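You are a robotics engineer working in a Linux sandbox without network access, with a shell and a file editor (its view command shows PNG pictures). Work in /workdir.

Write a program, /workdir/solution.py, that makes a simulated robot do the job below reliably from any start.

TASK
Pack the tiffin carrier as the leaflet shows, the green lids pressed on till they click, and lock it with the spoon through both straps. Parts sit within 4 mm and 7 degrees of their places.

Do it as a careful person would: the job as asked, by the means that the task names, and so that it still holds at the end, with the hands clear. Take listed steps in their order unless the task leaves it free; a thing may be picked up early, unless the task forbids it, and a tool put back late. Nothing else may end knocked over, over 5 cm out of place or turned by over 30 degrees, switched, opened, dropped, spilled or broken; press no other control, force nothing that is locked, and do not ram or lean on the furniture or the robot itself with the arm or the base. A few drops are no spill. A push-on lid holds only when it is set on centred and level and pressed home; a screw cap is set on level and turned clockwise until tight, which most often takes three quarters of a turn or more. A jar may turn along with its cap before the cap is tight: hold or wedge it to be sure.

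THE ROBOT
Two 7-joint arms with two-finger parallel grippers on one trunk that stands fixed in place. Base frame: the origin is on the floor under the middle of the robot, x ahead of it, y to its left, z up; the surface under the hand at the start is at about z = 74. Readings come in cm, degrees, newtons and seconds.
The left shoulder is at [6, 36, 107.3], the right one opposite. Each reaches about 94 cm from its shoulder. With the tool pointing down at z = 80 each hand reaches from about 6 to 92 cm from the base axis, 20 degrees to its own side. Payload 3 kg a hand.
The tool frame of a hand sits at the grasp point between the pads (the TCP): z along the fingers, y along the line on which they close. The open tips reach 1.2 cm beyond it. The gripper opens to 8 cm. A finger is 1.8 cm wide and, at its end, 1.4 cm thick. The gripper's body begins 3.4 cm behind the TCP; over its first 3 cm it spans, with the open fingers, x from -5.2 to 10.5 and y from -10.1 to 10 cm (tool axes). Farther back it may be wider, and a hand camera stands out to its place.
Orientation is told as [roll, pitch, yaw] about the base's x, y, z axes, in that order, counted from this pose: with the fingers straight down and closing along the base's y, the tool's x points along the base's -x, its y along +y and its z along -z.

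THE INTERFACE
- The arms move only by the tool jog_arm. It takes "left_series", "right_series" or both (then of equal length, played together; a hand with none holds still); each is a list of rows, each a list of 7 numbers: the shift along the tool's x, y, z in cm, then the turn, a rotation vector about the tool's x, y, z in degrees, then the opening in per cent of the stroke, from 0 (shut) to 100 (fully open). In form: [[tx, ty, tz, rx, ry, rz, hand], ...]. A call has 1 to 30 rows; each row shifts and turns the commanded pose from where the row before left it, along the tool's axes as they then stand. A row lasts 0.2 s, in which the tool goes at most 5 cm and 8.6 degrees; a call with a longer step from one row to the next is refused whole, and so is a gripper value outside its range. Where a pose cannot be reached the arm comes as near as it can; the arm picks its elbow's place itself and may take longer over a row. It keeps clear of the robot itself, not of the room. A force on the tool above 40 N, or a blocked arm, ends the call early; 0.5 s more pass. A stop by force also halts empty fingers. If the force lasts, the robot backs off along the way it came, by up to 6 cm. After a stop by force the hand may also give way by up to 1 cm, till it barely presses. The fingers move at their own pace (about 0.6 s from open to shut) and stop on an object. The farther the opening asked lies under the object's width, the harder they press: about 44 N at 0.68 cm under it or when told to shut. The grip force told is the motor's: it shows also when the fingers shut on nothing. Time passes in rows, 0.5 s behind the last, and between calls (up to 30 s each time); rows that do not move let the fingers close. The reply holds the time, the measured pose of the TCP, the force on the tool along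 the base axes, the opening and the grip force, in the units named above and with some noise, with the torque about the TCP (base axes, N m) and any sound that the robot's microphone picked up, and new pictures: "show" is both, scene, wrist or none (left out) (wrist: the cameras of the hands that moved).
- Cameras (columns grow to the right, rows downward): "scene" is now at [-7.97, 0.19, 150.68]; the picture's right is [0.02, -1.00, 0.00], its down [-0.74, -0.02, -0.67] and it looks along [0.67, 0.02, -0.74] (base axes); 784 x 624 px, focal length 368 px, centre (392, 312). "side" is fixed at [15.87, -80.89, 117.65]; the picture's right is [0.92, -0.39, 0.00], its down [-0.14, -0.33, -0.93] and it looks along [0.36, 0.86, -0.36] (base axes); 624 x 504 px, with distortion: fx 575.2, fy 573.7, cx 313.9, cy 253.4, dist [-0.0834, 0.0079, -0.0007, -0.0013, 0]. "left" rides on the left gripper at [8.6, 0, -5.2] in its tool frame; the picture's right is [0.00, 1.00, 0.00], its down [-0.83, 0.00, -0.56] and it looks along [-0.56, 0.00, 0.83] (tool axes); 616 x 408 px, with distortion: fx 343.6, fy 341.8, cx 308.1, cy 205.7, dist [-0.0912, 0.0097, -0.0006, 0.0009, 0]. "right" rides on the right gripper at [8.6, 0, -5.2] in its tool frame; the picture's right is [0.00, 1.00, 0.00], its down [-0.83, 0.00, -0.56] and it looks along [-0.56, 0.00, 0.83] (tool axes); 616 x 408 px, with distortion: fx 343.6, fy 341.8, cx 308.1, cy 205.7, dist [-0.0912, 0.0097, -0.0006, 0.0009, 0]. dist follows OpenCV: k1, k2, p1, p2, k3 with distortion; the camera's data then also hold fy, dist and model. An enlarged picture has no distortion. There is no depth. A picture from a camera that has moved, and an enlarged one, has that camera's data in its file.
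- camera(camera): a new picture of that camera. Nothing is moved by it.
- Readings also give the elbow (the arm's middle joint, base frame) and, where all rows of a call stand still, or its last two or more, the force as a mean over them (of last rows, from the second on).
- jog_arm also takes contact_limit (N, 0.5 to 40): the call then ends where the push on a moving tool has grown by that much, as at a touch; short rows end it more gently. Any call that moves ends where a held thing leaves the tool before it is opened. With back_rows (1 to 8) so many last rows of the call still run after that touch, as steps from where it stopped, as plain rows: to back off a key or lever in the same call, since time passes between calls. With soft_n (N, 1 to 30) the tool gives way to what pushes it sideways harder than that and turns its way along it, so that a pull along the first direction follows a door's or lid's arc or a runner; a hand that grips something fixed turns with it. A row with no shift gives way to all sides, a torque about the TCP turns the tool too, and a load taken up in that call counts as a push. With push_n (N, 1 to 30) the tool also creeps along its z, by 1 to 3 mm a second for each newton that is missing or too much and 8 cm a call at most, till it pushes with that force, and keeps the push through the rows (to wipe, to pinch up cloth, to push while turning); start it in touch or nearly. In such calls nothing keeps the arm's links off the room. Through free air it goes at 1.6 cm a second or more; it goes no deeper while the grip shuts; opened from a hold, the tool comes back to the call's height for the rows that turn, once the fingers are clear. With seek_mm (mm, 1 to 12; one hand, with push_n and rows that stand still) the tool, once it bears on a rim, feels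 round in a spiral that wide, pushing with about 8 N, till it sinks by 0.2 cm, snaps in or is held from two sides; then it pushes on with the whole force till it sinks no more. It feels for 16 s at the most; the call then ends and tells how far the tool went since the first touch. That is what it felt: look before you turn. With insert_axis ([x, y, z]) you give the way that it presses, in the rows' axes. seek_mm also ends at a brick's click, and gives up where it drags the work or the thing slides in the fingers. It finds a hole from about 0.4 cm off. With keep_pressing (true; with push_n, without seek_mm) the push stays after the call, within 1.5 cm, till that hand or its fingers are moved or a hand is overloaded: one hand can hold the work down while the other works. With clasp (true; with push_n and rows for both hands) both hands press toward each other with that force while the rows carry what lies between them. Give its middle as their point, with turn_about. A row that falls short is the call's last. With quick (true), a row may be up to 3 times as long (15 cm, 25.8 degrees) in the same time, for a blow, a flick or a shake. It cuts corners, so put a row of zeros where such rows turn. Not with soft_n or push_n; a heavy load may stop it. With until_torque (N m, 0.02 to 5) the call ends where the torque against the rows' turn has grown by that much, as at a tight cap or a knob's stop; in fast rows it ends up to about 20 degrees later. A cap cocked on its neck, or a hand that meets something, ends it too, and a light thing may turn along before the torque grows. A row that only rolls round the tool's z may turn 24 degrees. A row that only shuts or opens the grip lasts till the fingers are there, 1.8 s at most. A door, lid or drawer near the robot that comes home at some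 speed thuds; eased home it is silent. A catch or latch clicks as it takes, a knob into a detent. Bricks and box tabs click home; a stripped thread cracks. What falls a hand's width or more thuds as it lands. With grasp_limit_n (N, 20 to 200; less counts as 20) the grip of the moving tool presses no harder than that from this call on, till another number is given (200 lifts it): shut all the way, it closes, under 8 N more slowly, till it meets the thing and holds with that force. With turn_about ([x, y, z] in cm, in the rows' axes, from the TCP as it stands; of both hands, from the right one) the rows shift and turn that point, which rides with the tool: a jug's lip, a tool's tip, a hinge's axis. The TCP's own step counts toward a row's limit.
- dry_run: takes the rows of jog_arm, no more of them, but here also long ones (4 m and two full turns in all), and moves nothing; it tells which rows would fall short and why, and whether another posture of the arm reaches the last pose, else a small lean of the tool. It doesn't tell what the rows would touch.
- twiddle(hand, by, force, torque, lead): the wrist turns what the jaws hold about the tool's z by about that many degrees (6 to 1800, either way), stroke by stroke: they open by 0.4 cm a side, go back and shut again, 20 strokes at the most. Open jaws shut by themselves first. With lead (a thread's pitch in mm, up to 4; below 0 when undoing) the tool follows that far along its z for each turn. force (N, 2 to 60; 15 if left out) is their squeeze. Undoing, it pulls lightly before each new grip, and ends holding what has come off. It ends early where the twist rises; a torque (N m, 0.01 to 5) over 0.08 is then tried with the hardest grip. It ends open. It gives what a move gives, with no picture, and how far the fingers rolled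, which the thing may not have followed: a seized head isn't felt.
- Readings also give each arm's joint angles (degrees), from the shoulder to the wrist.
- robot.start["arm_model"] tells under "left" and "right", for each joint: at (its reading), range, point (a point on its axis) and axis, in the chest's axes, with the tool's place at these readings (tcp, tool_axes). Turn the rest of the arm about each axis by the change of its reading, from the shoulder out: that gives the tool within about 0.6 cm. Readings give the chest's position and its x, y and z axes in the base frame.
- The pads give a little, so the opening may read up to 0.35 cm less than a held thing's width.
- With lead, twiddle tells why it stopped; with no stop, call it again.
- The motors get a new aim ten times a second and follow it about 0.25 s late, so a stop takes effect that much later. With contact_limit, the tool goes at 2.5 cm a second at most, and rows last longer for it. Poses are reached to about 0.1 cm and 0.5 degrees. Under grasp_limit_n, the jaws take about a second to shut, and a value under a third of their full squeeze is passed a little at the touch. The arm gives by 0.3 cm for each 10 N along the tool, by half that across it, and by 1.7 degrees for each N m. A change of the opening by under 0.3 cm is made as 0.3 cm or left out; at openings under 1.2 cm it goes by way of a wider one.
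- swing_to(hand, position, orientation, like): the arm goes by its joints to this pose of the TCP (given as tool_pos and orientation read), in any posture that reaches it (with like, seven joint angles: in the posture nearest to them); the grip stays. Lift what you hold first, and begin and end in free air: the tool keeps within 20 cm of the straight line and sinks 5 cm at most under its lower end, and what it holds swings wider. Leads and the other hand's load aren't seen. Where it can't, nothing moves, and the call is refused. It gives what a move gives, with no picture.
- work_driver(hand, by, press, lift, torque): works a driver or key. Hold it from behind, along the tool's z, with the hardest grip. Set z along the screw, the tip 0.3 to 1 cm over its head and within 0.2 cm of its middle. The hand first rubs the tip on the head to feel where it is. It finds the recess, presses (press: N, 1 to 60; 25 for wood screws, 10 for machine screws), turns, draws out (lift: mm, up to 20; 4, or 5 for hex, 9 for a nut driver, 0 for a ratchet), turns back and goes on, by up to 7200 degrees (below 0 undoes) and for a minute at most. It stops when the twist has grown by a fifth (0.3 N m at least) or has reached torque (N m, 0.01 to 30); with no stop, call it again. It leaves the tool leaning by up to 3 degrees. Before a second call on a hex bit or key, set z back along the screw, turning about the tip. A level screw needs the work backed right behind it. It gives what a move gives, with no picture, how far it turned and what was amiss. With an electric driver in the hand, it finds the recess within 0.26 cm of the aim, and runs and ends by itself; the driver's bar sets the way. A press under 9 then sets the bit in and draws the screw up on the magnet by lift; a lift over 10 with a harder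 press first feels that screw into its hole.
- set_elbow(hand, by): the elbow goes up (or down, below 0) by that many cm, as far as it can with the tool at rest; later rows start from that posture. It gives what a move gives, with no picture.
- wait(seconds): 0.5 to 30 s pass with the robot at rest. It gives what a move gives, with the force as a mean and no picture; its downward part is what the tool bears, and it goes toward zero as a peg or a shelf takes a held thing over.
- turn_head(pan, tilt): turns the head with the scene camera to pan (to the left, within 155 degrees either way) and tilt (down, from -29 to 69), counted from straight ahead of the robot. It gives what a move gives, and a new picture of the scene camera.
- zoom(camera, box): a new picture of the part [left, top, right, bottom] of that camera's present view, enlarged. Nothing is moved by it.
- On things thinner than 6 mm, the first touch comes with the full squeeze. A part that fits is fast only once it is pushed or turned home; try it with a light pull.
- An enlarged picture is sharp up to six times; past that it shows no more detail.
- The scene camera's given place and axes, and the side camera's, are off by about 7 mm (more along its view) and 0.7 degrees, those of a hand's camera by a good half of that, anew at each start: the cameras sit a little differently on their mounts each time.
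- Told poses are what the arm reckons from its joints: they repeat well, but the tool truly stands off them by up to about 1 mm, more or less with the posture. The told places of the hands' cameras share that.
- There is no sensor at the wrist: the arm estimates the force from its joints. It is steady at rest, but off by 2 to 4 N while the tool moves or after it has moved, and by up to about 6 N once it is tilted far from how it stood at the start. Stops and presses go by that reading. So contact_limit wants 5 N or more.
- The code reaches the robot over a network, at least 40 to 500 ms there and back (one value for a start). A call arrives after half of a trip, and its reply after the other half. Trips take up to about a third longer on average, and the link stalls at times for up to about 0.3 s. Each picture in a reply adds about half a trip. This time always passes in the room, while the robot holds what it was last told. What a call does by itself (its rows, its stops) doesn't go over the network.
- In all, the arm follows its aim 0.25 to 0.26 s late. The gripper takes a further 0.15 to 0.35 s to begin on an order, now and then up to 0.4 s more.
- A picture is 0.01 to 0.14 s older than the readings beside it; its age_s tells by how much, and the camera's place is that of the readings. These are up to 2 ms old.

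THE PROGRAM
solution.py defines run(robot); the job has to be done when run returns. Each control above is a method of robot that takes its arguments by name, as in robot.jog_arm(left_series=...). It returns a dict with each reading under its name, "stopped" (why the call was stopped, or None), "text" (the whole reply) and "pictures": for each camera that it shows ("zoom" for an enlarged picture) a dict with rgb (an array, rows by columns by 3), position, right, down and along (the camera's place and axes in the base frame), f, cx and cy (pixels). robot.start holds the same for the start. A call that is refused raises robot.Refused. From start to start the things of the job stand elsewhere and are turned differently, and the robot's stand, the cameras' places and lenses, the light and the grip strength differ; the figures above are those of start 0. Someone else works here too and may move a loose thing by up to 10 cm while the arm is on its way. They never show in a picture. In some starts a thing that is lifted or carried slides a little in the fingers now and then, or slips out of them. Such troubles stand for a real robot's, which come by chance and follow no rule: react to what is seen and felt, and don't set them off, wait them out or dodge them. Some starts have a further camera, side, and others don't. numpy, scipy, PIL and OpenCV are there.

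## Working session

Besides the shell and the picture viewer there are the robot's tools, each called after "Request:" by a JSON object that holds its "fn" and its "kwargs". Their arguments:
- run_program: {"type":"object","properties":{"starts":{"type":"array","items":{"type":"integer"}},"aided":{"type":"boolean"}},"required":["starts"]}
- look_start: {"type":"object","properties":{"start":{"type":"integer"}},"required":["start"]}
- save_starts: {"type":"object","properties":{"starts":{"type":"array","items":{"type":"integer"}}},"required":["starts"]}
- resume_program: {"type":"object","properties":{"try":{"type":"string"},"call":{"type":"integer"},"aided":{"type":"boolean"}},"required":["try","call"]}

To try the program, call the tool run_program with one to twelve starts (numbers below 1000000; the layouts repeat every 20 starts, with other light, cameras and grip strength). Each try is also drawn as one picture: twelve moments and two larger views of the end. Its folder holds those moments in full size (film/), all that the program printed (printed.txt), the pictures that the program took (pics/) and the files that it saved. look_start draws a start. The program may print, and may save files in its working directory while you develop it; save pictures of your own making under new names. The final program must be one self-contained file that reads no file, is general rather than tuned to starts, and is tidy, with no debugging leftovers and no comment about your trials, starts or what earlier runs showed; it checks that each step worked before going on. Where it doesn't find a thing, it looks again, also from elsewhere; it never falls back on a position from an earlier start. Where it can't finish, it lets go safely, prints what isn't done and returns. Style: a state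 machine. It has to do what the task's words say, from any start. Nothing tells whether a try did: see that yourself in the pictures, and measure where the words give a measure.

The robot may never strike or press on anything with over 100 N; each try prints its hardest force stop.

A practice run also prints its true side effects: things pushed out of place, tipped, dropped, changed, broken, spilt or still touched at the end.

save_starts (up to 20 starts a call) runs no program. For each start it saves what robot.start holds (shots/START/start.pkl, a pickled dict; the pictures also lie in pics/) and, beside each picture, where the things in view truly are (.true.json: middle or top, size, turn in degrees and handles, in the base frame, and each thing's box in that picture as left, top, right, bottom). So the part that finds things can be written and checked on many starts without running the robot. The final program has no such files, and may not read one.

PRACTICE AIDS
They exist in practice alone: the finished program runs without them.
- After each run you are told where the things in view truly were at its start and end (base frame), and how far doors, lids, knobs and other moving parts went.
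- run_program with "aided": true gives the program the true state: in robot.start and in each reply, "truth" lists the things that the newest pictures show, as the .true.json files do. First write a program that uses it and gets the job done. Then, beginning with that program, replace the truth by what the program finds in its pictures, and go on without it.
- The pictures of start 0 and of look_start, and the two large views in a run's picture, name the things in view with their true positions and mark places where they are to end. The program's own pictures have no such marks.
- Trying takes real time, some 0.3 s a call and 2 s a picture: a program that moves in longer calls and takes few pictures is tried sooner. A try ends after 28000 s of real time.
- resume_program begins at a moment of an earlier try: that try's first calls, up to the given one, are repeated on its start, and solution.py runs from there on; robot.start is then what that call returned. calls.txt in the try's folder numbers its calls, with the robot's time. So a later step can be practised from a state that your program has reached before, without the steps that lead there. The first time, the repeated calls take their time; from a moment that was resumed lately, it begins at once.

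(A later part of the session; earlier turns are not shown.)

```bash
cd /workdir && cat src/p0_base.py src/p1_shapes.py
```

```text
"""Packs the tiffin carrier in the leaflet's order and locks it with the spoon.

Lengths are in cm and angles in degrees. A pose is a 4x4 matrix. A thing's own
frame has its origin under its middle, z up and x along its straps, ears or shaft.
"""
import collections
import itertools
from typing import NamedTuple

import cv2
import numpy as np
from scipy.spatial import ConvexHull, cKDTree
from scipy.spatial.transform import Rotation

TABLE = 74.0
TRAY_FLOOR = TABLE + 0.4
CRUISE = TABLE + 29.0


# ---------------------------------------------------------------- geometry

def shift(x=0.0, y=0.0, z=0.0):
    pose = np.eye(4)
    pose[:3, 3] = x, y, z
    return pose


def turn(x=0.0, y=0.0, z=0.0):
    """The pose of a rotation vector."""
    pose = np.eye(4)
    pose[:3, :3] = cv2.Rodrigues(np.radians([x, y, z]).astype(float))[0]
    return pose


def turn_of(pose):
    return Rotation.from_matrix(pose[:3, :3]).as_rotvec(degrees=True)


def inverse(pose):
    return np.linalg.inv(pose)


def apply(pose, points):
    return np.asarray(points, float) @ pose[:3, :3].T + pose[:3, 3]


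def unit(vectors):
    return vectors / (np.linalg.norm(vectors, axis=-1, keepdims=True) + 1e-12)


def wrap(angle):
    return (angle + 180.0) % 360.0 - 180.0


def yaw_of(pose):
    """The part of a pose's rotation that is about the vertical."""
    return np.degrees(np.arctan2(pose[1, 0] - pose[0, 1], pose[0, 0] + pose[1, 1]))


def tilt_of(pose):
    return np.degrees(np.arccos(np.clip(pose[2, 2], -1.0, 1.0)))


def upright(position, yaw=0.0):
    return shift(*position) @ turn(z=yaw)


def gap(a, b):
    """The horizontal distance between two poses."""
    return float(np.linalg.norm(a[:2, 3] - b[:2, 3]))


DOWN = np.diag([-1.0, 1.0, -1.0, 1.0])


def hand_pose(position, yaw=0.0, lean=0.0):
    """Fingers down and camera facing yaw; lean raises the camera's side."""
    return upright(position, yaw) @ turn(y=lean) @ DOWN


LENS = np.array([[0.0, -0.8275, -0.5615, 8.6], [1.0, 0.0, 0.0, 0.0],
                 [0.0, -0.5615, 0.8275, -5.2], [0.0, 0.0, 0.0, 1.0]])


def look_pose(target, distance, heading, slope):
    """The hand pose whose camera faces heading and looks down on target by slope."""
    pose = hand_pose((0, 0, 0), heading, slope - 55.84)
    pose[:3, 3] = np.asarray(target) - apply(pose @ LENS, (0, 0, distance))
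    return pose


def raised(pose, z):
    """The pose at another height."""
    return shift(z=z - pose[2, 3]) @ pose


# ---------------------------------------------------------------- the parts' shapes

def circle(radius, z, x=0.0, count=48):
    angles = (np.arange(count) + 0.5) * 2 * np.pi / count
    return np.c_[x + radius * np.cos(angles), radius * np.sin(angles), np.full(count, z)]


def barrel(*profile):
    """The corners of a solid of revolution, from (radius, z) pairs."""
    return np.vstack([circle(radius, z) for radius, z in profile])


def box(xs, ys, zs):
    return np.array(list(itertools.product(xs, ys, zs)), float)


def oblong(xs, ys, z):
    return np.array([(xs[i], ys[j], z) for i, j in ((0, 0), (1, 0), (1, 1), (0, 1))], float)


def both_ends(*point_sets):
    return [np.array(points) * (s, s, 1) for points in point_sets for s in (1, -1)]


def along(loop, step):
    """Evenly spread points on a closed loop of corners, and the loop's direction at each."""
    loop = np.asarray(loop, float)
    sides = np.roll(loop, -1, axis=0) - loop
    lengths = np.linalg.norm(sides, axis=1)
    ends = np.cumsum(lengths)
    count = max(int(ends[-1] / step), 8)
    marks = (np.arange(count) + 0.5) * ends[-1] / count
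    side = np.searchsorted(ends, marks)
    left = ((ends[side] - marks) / lengths[side])[:, None]
    return loop[side] + (1 - left) * sides[side], unit(sides[side])


def planes(corners):
    return np.unique(ConvexHull(corners).equations.round(5), axis=0)


def fence(loop):
    """Points on the wall that hangs down from a level loop."""
    top = along(loop, 0.35)[0]
    return np.vstack([top - (0, 0, drop) for drop in np.arange(0.0, top[0, 2], 0.7)])


def pillar(corners):
    """Points on the upright prism around a convex solid."""
    loop = corners[ConvexHull(corners[:, :2]).vertices]
    loop[:, 2] = corners[:, 2].max()
    middle = loop.mean(axis=0)
    tops = [along(middle + part * (loop - middle), 0.9)[0] for part in (0.25, 0.5, 0.75)]
    return np.vstack([fence(loop), *tops])


def disc(colour, radius, z):
    inside = np.vstack([circle(0.75 * radius, z, count=12), circle(0.45 * radius, z, count=6)])
    return colour, inside, circle(radius + 1.0, z, count=16)


class Shape:
    """What a part looks like and the room that it takes.

    loops: sharp edges. outlined: convex solids whose silhouette shows. solids: other convex
    solids. tube: (radius, height) of an open wall. blob: a colour, points that have it and
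    points around that don't. spots: further (colour, points) pairs.
    period: the turn after which it looks the same, 0 if it is round.
    """

    def __init__(self, loops=(), outlined=(), solids=(), tube=None, blob=None, spots=(), period=0,
                 room=None):
        self.loops, self.outlined, self.tube = loops, outlined, tube
        self.blob, self.spots, self.period = blob, spots, period
        self.colours = [blob[:2], *spots] if blob else []
        solids = [*outlined, *solids]
        self.hulls = [planes(corners) for corners in solids]
        if room is None:
            room = [pillar(corners) for corners in solids]
            if tube:
                room += [fence(circle(tube[0] - wall, tube[1])) for wall in (0.0, 0.22)]
        self.take_room(room)

    def take_room(self, clouds):
        self.room = np.vstack(clouds)
        self.middle = (self.room.min(axis=0) + self.room.max(axis=0)) / 2
        self.radius = np.linalg.norm(self.room - self.middle, axis=1).max()

    def edges(self, eye, step):
        """Points and directions of the edges as seen from eye, all in the part's frame."""
        loops = list(self.loops)
        for corners in self.outlined:
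            ahead = unit(corners.mean(axis=0) - eye)
            across = np.linalg.svd(ahead[None])[2][1:]
            flat = (corners - eye) @ across.T / ((corners - eye) @ ahead)[:, None]
            loops.append(corners[cv2.convexHull(np.float32(flat), returnPoints=False)[:, 0]])
        points, directions = zip(*(along(loop, step) for loop in loops))
        return np.vstack(points), np.vstack(directions)

    def hides(self, points, eye):
        """Which of the points it hides from eye, all in the part's frame."""
        rays = unit(eye - points)
        starts = points + 0.2 * rays
        hidden = np.zeros(len(points), bool)
        ahead = np.maximum(((self.middle - starts) * rays).sum(axis=1), 0.0)[:, None]
        near = np.linalg.norm(starts + ahead * rays - self.middle, axis=1) < self.radius
        if not near.any():
            return hidden
        starts, rays = starts[near], rays[near]
        for hull in self.hulls:
            outside = starts @ hull[:, :3].T + hull[:, 3] + 0.02
            rate = rays @ hull[:, :3].T + 1e-9
            enter = np.where(rate < 0, -outside / rate, 0.0).max(axis=1)
            leave = np.where(rate > 0, -outside / rate, 1e9).min(axis=1)
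            hidden[near] |= leave > np.maximum(enter, 0.0)
        if self.tube:
            a = (rays[:, :2] ** 2).sum(axis=1) + 1e-9
            b = (starts[:, :2] * rays[:, :2]).sum(axis=1)
            root = b * b - a * ((starts[:, :2] ** 2).sum(axis=1) - (self.tube[0] - 0.1) ** 2)
            for sign in (-1, 1):
                way = (-b + sign * np.sqrt(np.abs(root))) / a
                z = starts[:, 2] + way * rays[:, 2]
                hidden[near] |= (root > 0) & (way > 0) & (z > 0) & (z < self.tube[1] + 0.05)
        return hidden


STRAP = 5.85
SHOULDER = 16.8
STRAP_TOP = 18.7
HOLE = (17.1, 17.73)
SEAT = 2.55
BAR = 4.95


def frame_shape():
    thick = (STRAP - 0.15, STRAP + 0.15)
    strap = np.vstack([box(thick, (-1.175, 1.175), (1.0, 16.55)),
                       box(thick, (-1.05, 1.05), (SHOULDER,))])
    tongue = np.vstack([box(thick, (-0.875, 0.875), (SHOULDER, 18.05)),
                        box((STRAP - 0.1, STRAP + 0.1), (-0.5, 0.5), (STRAP_TOP,))])
    holes = [oblong((-0.53, 0.53), HOLE, x)[:, (2, 0, 1)] for x in thick]
    tip = oblong((STRAP - 0.1, STRAP + 0.1), (-0.5, 0.5), STRAP_TOP)
    return Shape(loops=[circle(5.55, 0.95), *both_ends(tip, *holes)],
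                 outlined=both_ends(strap, tongue), tube=(5.55, 0.9), period=180,
                 blob=disc("steel", 5.55, 0.9),
                 room=[fence(circle(5.55, 0.95)),
                       *map(fence, both_ends(tip, oblong(thick, (-0.875, 0.875), 18.05),
                                             oblong(thick, (-1.175, 1.175), SHOULDER)))])


def tin_shape(filling):
    tops = [oblong((5.35, 6.67), ys, 4.6) for ys in ((1.31, 1.66), (-1.66, -1.31))]
    ears = [np.vstack([top, top - (0, 0, 2.0)]) for top in tops]
    loops = [circle(5.5, 5.2), circle(5.3, 5.2), *both_ends(*tops)]
    if filling == "steel":
        loops += both_ends(circle(2.22, 1.1, SEAT), circle(2.46, 1.1, SEAT))
    return Shape(loops=loops, solids=[*both_ends(*ears), barrel((5.3, 0.0), (5.3, 0.55))],
                 tube=(5.5, 5.2), period=180, blob=disc(filling, 5.5, 5.2))


def handle_shape():
    bar = barrel((0.5, -4.0), (0.76, -3.75), (0.76, 3.75), (0.5, 4.0))[:, (2, 0, 1)] + (0, 0, BAR)
    return Shape(loops=[oblong((-6.9, 6.9), (-1.6, 1.6), 0.3),
                        *both_ends(oblong((STRAP - 0.25, STRAP + 0.25), (-0.97, 0.97), 0.3))],
                 outlined=[bar], solids=[box((-6.9, 6.9), (-1.6, 1.6), (0.0, 0.3))], period=180,
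                 blob=("black", circle(0.3, BAR, count=6), circle(2.0, BAR, count=16)),
                 spots=[("black", box((-3, -1.5, 1.5, 3), (0,), (BAR,)))])


SPOON_TIP = np.array([17.3, 0.0, 0.6])


def spoon_shape():
    """Its origin is under the bowl, and its x points to the tip."""
    side = np.array([(2.15, 0.4, 0.72), (SPOON_TIP[0] - 0.8, 0.4, 0.72), (SPOON_TIP[0], 0.2, 0.72)])
    shaft = np.vstack([side, side[::-1] * (1, -1, 1)])
    bowl = barrel((1.0, 0.73), (0.7, 0.3), (0.25, 0.0)) * (2.18, 1.57, 1)
    return Shape(loops=[shaft], outlined=[bowl, np.vstack([shaft, shaft - (0, 0, 0.25)])],
                 period=360, blob=disc("steel", 1.9, 0.7),
                 spots=[("steel", box((4, 7, 10, 13, 16), (0,), (0.7,)))])


def tray_shape(length):
    def rim(inset, z):
        corner = circle(1.8 - inset, z, count=24)
        return corner + np.sign(corner) * (length / 2 - 1.8, 14.2, 0)

    return Shape(outlined=[np.vstack([rim(0.0, 1.4), rim(0.0, 1.0), rim(0.5, 0.0)])], period=180,
                 blob=("red", along(rim(1.2, 0.6), 3.0)[0], along(rim(-1.5, 0.6), 3.0)[0]),
                 room=[fence(rim(0.0, 1.4)), fence(rim(0.6, 1.4))])


def leaflet_shape():
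    front = np.array([(-21, -9.65, 0), (21, -9.65, 0), (21, 4.4, 26.5), (-21, 4.4, 26.5)], float)
    levels = [oblong((-21, 21), (14.05 * part - 9.65, 9.65), 26.5 * part)
              for part in np.linspace(0, 1, 24)]
    marks = np.linspace(-19.5, 19.5, 14)
    return Shape(loops=[front], solids=[np.vstack([front, front[:2] * (1, -1, 1)])], period=360,
                 blob=("paper", box(marks, (-8.8,), (1.6,)),
                       np.vstack([box(marks, (-12,), (0,)), box((-23, 23), (-9, -8, -7), (2,))])),
                 room=[along(level, 1.0)[0] for level in levels])


SHAPES = {
    "leaflet": leaflet_shape(),
    "tin tray": tray_shape(33.0),
    "lunch tray": tray_shape(31.0),
    "frame": frame_shape(),
    "rice tin": tin_shape("yellow"),
    "empty tin": tin_shape("steel"),
    "inner plate": Shape(loops=[circle(4.95, 0.3)],
                         solids=[barrel((4.95, 0), (4.95, 0.3)), barrel((0.83, 0.3), (0.83, 1.6))],
                         blob=disc("steel", 4.95, 0.3), spots=[("steel", circle(0.3, 1.2, count=4))]),
    "tiffin lid": Shape(loops=[circle(5.55, 0.85)],
                        outlined=[barrel((1.14, 1.1), (1.14, 2.4), (1.0, 2.55))],
                        solids=[barrel((5.55, 0), (5.55, 0.85))],
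                        blob=disc("steel", 5.55, 0.9), spots=[("black", circle(0.5, 1.8, count=4))]),
    "chutney pot": Shape(loops=[circle(1.95, 2.6), circle(1.79, 2.6)],
                         solids=[barrel((1.96, 0), (1.96, 2.6))],
                         blob=disc("lime", 1.9, 2.6)),
    "green lid": Shape(outlined=[barrel((2.29, 0), (2.29, 1.1))],
                       blob=disc("green", 2.3, 0.8)),
    "idli": Shape(outlined=[barrel((1.2, 0), (1.92, 0.4), (2.25, 1.15), (1.9, 1.8), (1.0, 2.2))],
                  blob=disc("white", 2.25, 1.4)),
    "handle": handle_shape(),
    "spoon": spoon_shape(),
}
TRAYS = ("lunch tray", "tin tray")
FIXTURES = ("leaflet", *TRAYS)


class Thing:
    def __init__(self, name, pose, shape=None):
        self.name, self.pose = name, pose
        self.shape = shape or SHAPES[name]

    def at(self, pose):
        return Thing(self.name, pose, self.shape)

    @property
    def room(self):
        return apply(self.pose, self.shape.room)

    def hides(self, points, eye):
        back = inverse(self.pose)
        return self.shape.hides(apply(back, points), apply(back, eye))


class Stack(Shape):
    """The frame and what is packed in it, as one shape; the parts' poses are in its frame."""

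    def __init__(self, parts):
        self.parts, self.period = parts, 180
        self.blob, self.spots, self.colours = parts[0].shape.blob, (), ()
        self.take_room([part.room for part in parts])

    def edges(self, eye, step):
        points, directions = [], []
        for part in self.parts:
            own = part.shape.edges(apply(inverse(part.pose), eye), step)
            points.append(apply(part.pose, own[0]))
            directions.append(own[1] @ part.pose[:3, :3].T)
        return np.vstack(points), np.vstack(directions)

    def hides(self, points, eye):
        return np.any([part.hides(points, eye) for part in self.parts], axis=0)


# ---------------------------------------------------------------- the hand's shape

def prism(*levels):
    """A convex solid in the tool's frame, from (distance behind the TCP, xs, ys) levels."""
    return np.vstack([box(xs, ys, (-back,)) for back, xs, ys in levels])


def slab(outline, half_width):
    return np.vstack([box((x,), (-half_width, half_width), (-back,)) for x, back in outline])


def solid_shape(solids):
    return Shape(solids=solids, room=solids)


PALM = solid_shape([
    prism((3.4, (-2.0, 2.0), (-10.3, 10.2)), (8.5, (-3.16, 3.16), (-10.4, 10.2)),
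          (12.6, (-3.16, 3.16), (-10.4, 10.2))),
    box((-5.25, -2.8), (-1.75, 1.75), (-4.4, -8.2)),
    slab([(8.0, 6.83), (8.4, 7.77), (3.2, 9.77), (2.8, 8.83)], 0.5),
    slab([(11.1, 6.8), (9.3, 8.15), (7.55, 6.2), (9.4, 4.8)], 1.35),
    np.vstack([circle(4.5, -10.9, count=16), circle(4.5, -26.0, count=16)]),
    box((-4.3, 4.3), (-10.0, 0.0), (-10.9, -15.5))])
FINGER = solid_shape([
    box((-0.9, 0.9), (0.0, 1.4), (1.2, -0.6)),
    prism((0.6, (-0.9, 0.9), (0.8, 1.4)), (2.3, (-1.05, 1.05), (1.2, 2.56)),
          (3.4, (-1.05, 1.05), (1.2, 2.58)))])


def fingers(hand, width):
    return [Thing("finger", hand @ turn(z=side) @ shift(y=width / 2), FINGER) for side in (0, 180)]


def clearance(hand, width, points, enough=3.0):
    """How far the hand stays from the points."""
    points = points[np.linalg.norm(points - apply(hand, (0, 0, -8)), axis=1) < 17 + enough]
    least = enough
    for part in (Thing("palm", hand, PALM), *fingers(hand, width)):
        local = apply(inverse(part.pose), points)
        local = local[np.linalg.norm(local - part.shape.middle, axis=1) < part.shape.radius + enough]
        for hull in part.shape.hulls:
            least = (local @ hull[:, :3].T + hull[:, 3]).max(axis=1).min(initial=least)
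    return least
```

```bash
cd /workdir && cat src/p2_vision.py
```

```text
# ---------------------------------------------------------------- seeing

# Bounds of log(red / green), log(blue / green) and brightness in a white-balanced picture.
COLOURS = {
    "steel": ((-0.16, 0.16), (-0.2, 0.2), (0.3, 9.0)),
    "white": ((-0.08, 0.2), (-0.32, 0.08), (0.45, 9.0)),
    "black": ((-0.25, 0.25), (-0.3, 0.3), (-1.0, 0.36)),
    "paper": ((-0.16, 0.22), (-0.32, 0.16), (0.2, 9.0)),
    "red": ((0.2, 9.0), (-0.17, 0.25), (-1.0, 0.6)),
    "yellow": ((0.0, 0.32), (-9.0, -0.4), (0.25, 9.0)),
    "lime": ((-0.5, -0.03), (-9.0, -0.35), (0.12, 9.0)),
    "green": ((-9.0, -0.3), (-1.2, -0.12), (0.12, 9.0)),
}
DIRECTIONS = 12


class Camera:
    """A pinhole camera: its told pose, the correction of its mount and what is in its way."""

    def __init__(self, told, mount, hiders=(), focal=340.0, size=(616, 408)):
        self.told, self.mount, self.hiders = told, mount, hiders
        self.focal, self.centre = focal, np.array(size) / 2

    @property
    def pose(self):
        return self.told @ self.mount

    def project(self, points):
        """Pixels and depths of points."""
        local = apply(inverse(self.pose), points)
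        depth = np.maximum(local[..., 2], 0.5)
        return local[..., :2] * (self.focal / depth[..., None]) + self.centre, depth

    def sees(self, points, things):
        """Which of the points none of the things hides."""
        seen = np.ones(len(points), bool)
        for thing in (*things, *self.hiders):
            seen[seen] = ~thing.hides(points[seen], self.pose[:3, 3])
        return seen

    def edges(self, thing, others, spacing=3.0):
        """The thing's edges that nothing hides: points, pixels, normals and pixels per cm."""
        eye = self.pose[:3, 3]
        distance = np.linalg.norm(apply(thing.pose, thing.shape.middle) - eye)
        points, directions = thing.shape.edges(apply(inverse(thing.pose), eye),
                                               spacing * distance / self.focal)
        points, directions = apply(thing.pose, points), directions @ thing.pose[:3, :3].T
        seen = np.linalg.norm(np.cross(directions, unit(points - eye)), axis=1) > 0.12
        seen[seen] = self.sees(points[seen], (thing, *others))
        points, directions = points[seen], directions[seen]
        pixels, depth = self.project(points)
        normals = unit(self.project(points + 0.01 * directions)[0] - pixels)[:, ::-1] * (1, -1)
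        slant = -(normals * (pixels - self.centre)).sum(axis=1) / self.focal
        rates = np.c_[normals, slant] @ self.pose[:3, :3].T * (self.focal / depth)[:, None]
        return points, pixels, normals, rates

    def share(self, thing, others):
        """How much of the thing's edges it would see, of those that face it."""
        pixels = self.edges(thing, others, 9.0)[1]
        whole = Camera(self.told, self.mount, (), self.focal).edges(thing, (), 9.0)[1]
        return (np.abs(pixels - self.centre) < self.centre).all(axis=1).sum() / (len(whole) + 1)


class View(Camera):
    """A picture without distortion, with its edges and colours."""

    def __init__(self, picture, mount, hiders=()):
        told = shift(*picture["position"])
        axes = np.array([picture["right"], picture["down"], picture["along"]], float).T
        told[:3, :3] = Rotation.from_matrix(axes).as_matrix()
        super().__init__(told, mount, hiders, picture["f"])
        self.centre = np.array([picture["cx"], picture["cy"]]) - 0.5
        image = picture["rgb"]
        valid = np.ones(image.shape[:2], np.uint8)
        if "dist" in picture:
            image, valid = self.undistort(picture, valid)
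        self.valid = cv2.erode(valid, np.ones((5, 5)), borderValue=0) > 0
        self.rgb = self.balance(cv2.GaussianBlur(np.float32(image), (0, 0), 0.7))
        lab = cv2.cvtColor(np.clip(0.75 * self.rgb, 0, 1), cv2.COLOR_RGB2Lab)
        lab[..., 1:] *= 0.7
        dx, dy = (cv2.Scharr(lab, -1, *order) / 32 for order in ((1, 0), (0, 1)))
        self.tensor = np.dstack([(a * b).sum(axis=2) for a, b in ((dx, dx), (dx, dy), (dy, dy))])
        self.cache = {}

    def undistort(self, picture, valid):
        height, width = valid.shape
        size = int(width * 1.1), int(height * 1.1)
        (cx, cy), f = self.centre, self.focal
        old = np.array([[f, 0, cx], [0, picture["fy"], cy], [0, 0, 1]])
        self.centre = np.array(size) / 2
        new = np.array([[f, 0, self.centre[0]], [0, f, self.centre[1]], [0, 0, 1]])
        maps = cv2.initUndistortRectifyMap(old, np.array(picture["dist"], float), None, new, size,
                                           cv2.CV_32FC1)
        return (cv2.remap(picture["rgb"], *maps, cv2.INTER_CUBIC, borderMode=cv2.BORDER_REPLICATE),
                cv2.remap(valid, *maps, cv2.INTER_NEAREST))

    def balance(self, image):
        """Scales the colours so that the palest things that are not burnt out come out white."""
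        pixels = image[::3, ::3][self.valid[::3, ::3]]
        pixels = pixels[pixels.max(axis=1) < 245]
        pale = pixels.min(axis=1)
        return image / pixels[pale >= np.percentile(pale, 97)].mean(axis=0)

    def index(self, pixels):
        """Rows and columns of pixels; those outside land on the picture's blank border."""
        height, width = self.valid.shape
        return (np.clip(pixels[..., 1] + 0.5, 0, height - 1).astype(int),
                np.clip(pixels[..., 0] + 0.5, 0, width - 1).astype(int))

    def colour(self, name):
        """How well each pixel has that colour, from 0 to 1."""
        if name not in self.cache:
            red, green, blue = cv2.split(cv2.blur(np.maximum(self.rgb, 0.0), (3, 3)) + 0.03)
            match = np.float32(self.valid)
            for value, (low, high) in zip((np.log(red / green), np.log(blue / green), green),
                                          COLOURS[name]):
                match *= np.clip(np.minimum(value - low, high - value) / 0.1 + 1, 0, 1)
            self.cache[name] = match
        return self.cache[name]

    @staticmethod
    def strength(tensor, normal):
        """How clear an edge across the normal is, from 0 to 1, and its contrast."""
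        nx, ny = normal
        xx, xy, yy = np.moveaxis(tensor, -1, 0)
        energy = np.maximum(xx * nx * nx + 2 * xy * nx * ny + yy * ny * ny, 0.0)
        contrast = np.sqrt(energy)
        aligned = energy / (xx + yy + 0.05)
        return aligned * aligned * aligned * energy / (energy + 4.0), contrast

    def edge_maps(self, slack):
        """For each direction, the clearest edge within slack pixels."""
        if 0 not in self.cache:
            normals = np.float32(circle(1.0, 0.0, count=2 * DIRECTIONS)[:DIRECTIONS, :2])
            self.cache[0] = [np.uint8(255 * self.strength(self.tensor, n)[0]) for n in normals]
        if slack not in self.cache:
            reach = cv2.getStructuringElement(cv2.MORPH_ELLIPSE, (2 * slack + 1,) * 2)
            self.cache[slack] = np.array([cv2.dilate(m, reach) * self.valid for m in self.cache[0]])
        return self.cache[slack]

    def peaks(self, pixels, normals, reach):
        """The picture's edges along each normal: their offsets and their clarity."""
        offsets = np.arange(-reach - 1, reach + 1.5, 1.0)
        spots = np.float32(pixels[:, None] + offsets[:, None] * normals[:, None])
        tensor = cv2.remap(self.tensor, spots, None, cv2.INTER_LINEAR)
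        clarity, contrast = self.strength(tensor, normals.T[:, :, None])
        before, here, after = contrast[:, :-2], contrast[:, 1:-1], contrast[:, 2:]
        top = (here > before) & (here >= after) & self.valid[self.index(spots[:, 1:-1])]
        fine = 0.5 * (before - after) / np.where(top, before - 2 * here + after, 1.0)
        return offsets[1:-1] + top * fine, top * clarity[:, 1:-1]


class Match:
    """A thing's edges in a view, and the picture's edges near them."""

    def __init__(self, view, thing, others, reach):
        self.view, self.thing, self.others = view, thing, others
        points, pixels, normals, rates = view.edges(thing, others)
        inside = view.valid[view.index(pixels)]
        self.points, self.rates = points[inside], rates[inside]
        self.count = len(self.points)
        self.offsets = self.clarity = np.zeros((0, 1))
        if self.count:
            self.offsets, self.clarity = view.peaks(pixels[inside], normals[inside], reach)

    def pull(self, moved, spread):
        """Where the nearby edges draw each point, and how surely."""
        weights = self.clarity * np.exp(-0.5 * ((self.offsets - moved[:, None]) / spread) ** 2)
        total = weights.sum(axis=1) + 1e-9
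        return (weights * self.offsets).sum(axis=1) / total, np.minimum(total, 1.0)

    def slopes(self, pose):
        """Pixels across each edge per cm and per degree, along and about the pose's axes."""
        arms = np.radians(np.cross(self.points - pose[:3, 3], self.rates))
        return np.c_[self.rates @ pose[:3, :3], arms @ pose[:3, :3]]

    @property
    def quality(self):
        """The share of the edges in sight that the picture shows."""
        return self.pull(np.zeros(self.count), 1.2)[1].sum() / (self.count + 10)

    @property
    def likeness(self):
        """How well the edges and the colours in sight show, from 0 to 1."""
        view, score = self.view, self.quality
        for colour, points in self.thing.shape.colours:
            points = apply(self.thing.pose, points)
            index = view.index(view.project(points)[0])
            seen = view.valid[index] & view.sees(points, self.others)
            if seen.any():
                score *= 0.4 + 0.6 * view.colour(colour)[index][seen].mean()
        return score


def nudge(twist):
    return shift(*twist[:3]) @ turn(*twist[3:])


def fit(sightings, freedom, others=(), mounts=(), reaches=(6, 3, 2)):
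    """Moves things, and corrects camera mounts, till their edges lie on the pictures' edges.

    sightings: (view, thing) pairs. freedom: for each thing that may move, how far it is likely
    to be off along and about its own axes. mounts: (mount, freedom) pairs; a mount is changed
    in place. Returns a Match for each sighting.
    """
    loose = [thing.pose for thing in freedom] + [mount for mount, _ in mounts]
    scale = np.concatenate([*freedom.values(), *(spread for _, spread in mounts)])
    slots = {id(pose): slice(6 * i, 6 * i + 6) for i, pose in enumerate(loose)}
    things = list(dict.fromkeys([thing for _, thing in sightings] + list(others)))
    done = np.zeros(len(scale))
    for reach in (*reaches, None):
        matches = [Match(view, thing, [t for t in things if t is not thing], reach or 3)
                   for view, thing in sightings]
        if reach is None:
            return matches
        blocks = []
        for match in matches:
            block = np.zeros((match.count, len(scale)))
            if id(match.thing.pose) in slots:
                block[:, slots[id(match.thing.pose)]] = match.slopes(match.thing.pose)
            if id(match.view.mount) in slots:
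                block[:, slots[id(match.view.mount)]] = -match.slopes(match.view.pose)
            blocks.append(block * scale)
        step = np.zeros(len(scale))
        for spread in np.geomspace(max(reach / 2, 1.0), max(reach / 6, 0.8), 6):
            left, right = np.eye(len(scale)), -done.copy()
            for match, block in zip(matches, blocks):
                target, weight = match.pull(block @ step, spread)
                weighted = block.T * (weight / (1.0 + spread ** 2))
                left += weighted @ block
                right += weighted @ target
            step = np.linalg.solve(left, right)
        done += step
        for pose in loose:
            pose[:] = pose @ nudge((step * scale)[slots[id(pose)]])


def grid(xs, ys, step):
    xs, ys = np.meshgrid(*(np.arange(low, high + step / 2, step) for low, high in (xs, ys)))
    return np.c_[xs.ravel(), ys.ravel(), np.zeros(xs.size)]


def colour_score(view, colour, points, offsets=np.zeros((1, 3))):
    """The share of the points that have the colour, with them shifted by each of the offsets."""
    pixels = view.project(points + offsets[:, None])[0]
    return view.colour(colour)[view.index(pixels)].mean(axis=1)


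def blobs(view, thing, count=8):
    """Places on the thing's level where a patch of its colour and size shows, the best first."""
    colour, inside, around = thing.shape.blob
    level = thing.pose.copy()
    level[:2, 3] = 0.0
    places = grid((24, 96), (-72, 60), 0.6)
    scores = colour_score(view, colour, apply(level, inside), places)
    places, scores = places[scores > 0.4], scores[scores > 0.4]
    scores *= 1.0 - colour_score(view, colour, apply(level, around), places)
    found = []
    while len(found) < count and scores.max(initial=0.0) > 0.3:
        best = places[scores.argmax()]
        found.append(shift(*best) @ level)
        scores[np.linalg.norm(places - best, axis=1) < 3.5] = 0.0
    return found


def sweep(view, thing, others, radius, yaws=(0.0,)):
    """The pose within radius of the thing's, and turned by one of yaws, that suits the edges best."""
    step = min(radius / 6, 0.6)
    offsets = grid((-radius, radius), (-radius, radius), step)
    distance = np.linalg.norm(thing.pose[:3, 3] - view.pose[:3, 3])
    maps = view.edge_maps(int(np.clip(round(0.5 * step * view.focal / distance), 1, 6)))
    best, pose = -1.0, thing.pose
    for yaw in yaws:
        turned = thing.at(thing.pose @ turn(z=yaw))
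        points, _, normals, _ = view.edges(turned, others)
        few = slice(None, None, len(points) // 160 + 1)
        bins = np.floor(np.arctan2(normals[few, 1], normals[few, 0]) / np.pi * DIRECTIONS)
        pixels = view.project(points[few] + offsets[:, None])[0]
        scores = maps[(bins.astype(int) % DIRECTIONS, *view.index(pixels))].sum(axis=1)
        scores = scores * (1.0 - 0.05 * (offsets ** 2).sum(axis=1) / radius ** 2) / (len(bins) + 3)
        if scores.max() > best:
            best, pose = scores.max(), shift(*offsets[scores.argmax()]) @ turned.pose
    return pose


def standing(thing, slack=0.4, twist=3.0):
    """The freedom of a thing that stands on a known level."""
    return [slack, slack, 0.02, 0.02, 0.02, twist if thing.shape.period else 0.01]


def covers(view, other, thing):
    """Whether the patch that the thing would show is taken up by the other."""
    outline = cv2.convexHull(np.float32(view.project(other.room[::5])[0]))
    pixels = view.project(apply(thing.pose, thing.shape.blob[1]))[0]
    return np.mean([cv2.pointPolygonTest(outline, tuple(pixel), False) > 0 for pixel in pixels]) > 0.7


def refine(view, thing, others, radius=1.0, twist=3.0):
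    """Lays a standing thing onto its picture near where it is thought to be."""
    yaws = np.linspace(-twist, twist, 5 + 2 * int(twist / 5)) if thing.shape.period else (0.0,)
    thing.pose = sweep(view, thing, others, radius, yaws)
    if radius > 2.0:
        return refine(view, thing, others)
    return fit([(view, thing)], {thing: standing(thing)}, others, reaches=(5, 3))[0]


def detect(views, thing, others):
    """Things of this one's kind that stand on its level, as (likeness, thing)."""
    shape = thing.shape
    radius = 3.0 if thing.name in (*FIXTURES, "handle", "carrier") else 1.5
    nearby = grid((-radius, radius), (-radius, radius), 0.5)
    found = []
    for view in views:
        for pose in blobs(view, thing):
            seed = thing.at(pose)
            if any(covers(view, other, seed) for other in others if other.name != "carrier"):
                continue
            yaws = np.arange(0.0, shape.period or 1.0, 5.0) - shape.period / 2
            if thing.name in FIXTURES:
                yaws = np.arange(-24.0, 25.0, 3.0)
            for colour, points in shape.spots:
                yaws = [yaw for yaw in yaws if colour_score(
                    view, colour, apply(pose @ turn(z=yaw), points), nearby).max() > 0.55]
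            if len(yaws):
                seed.pose = sweep(view, seed, others, radius, yaws)
                found.append((refine(view, seed, others, 0.8).likeness, seed))
    return found
```

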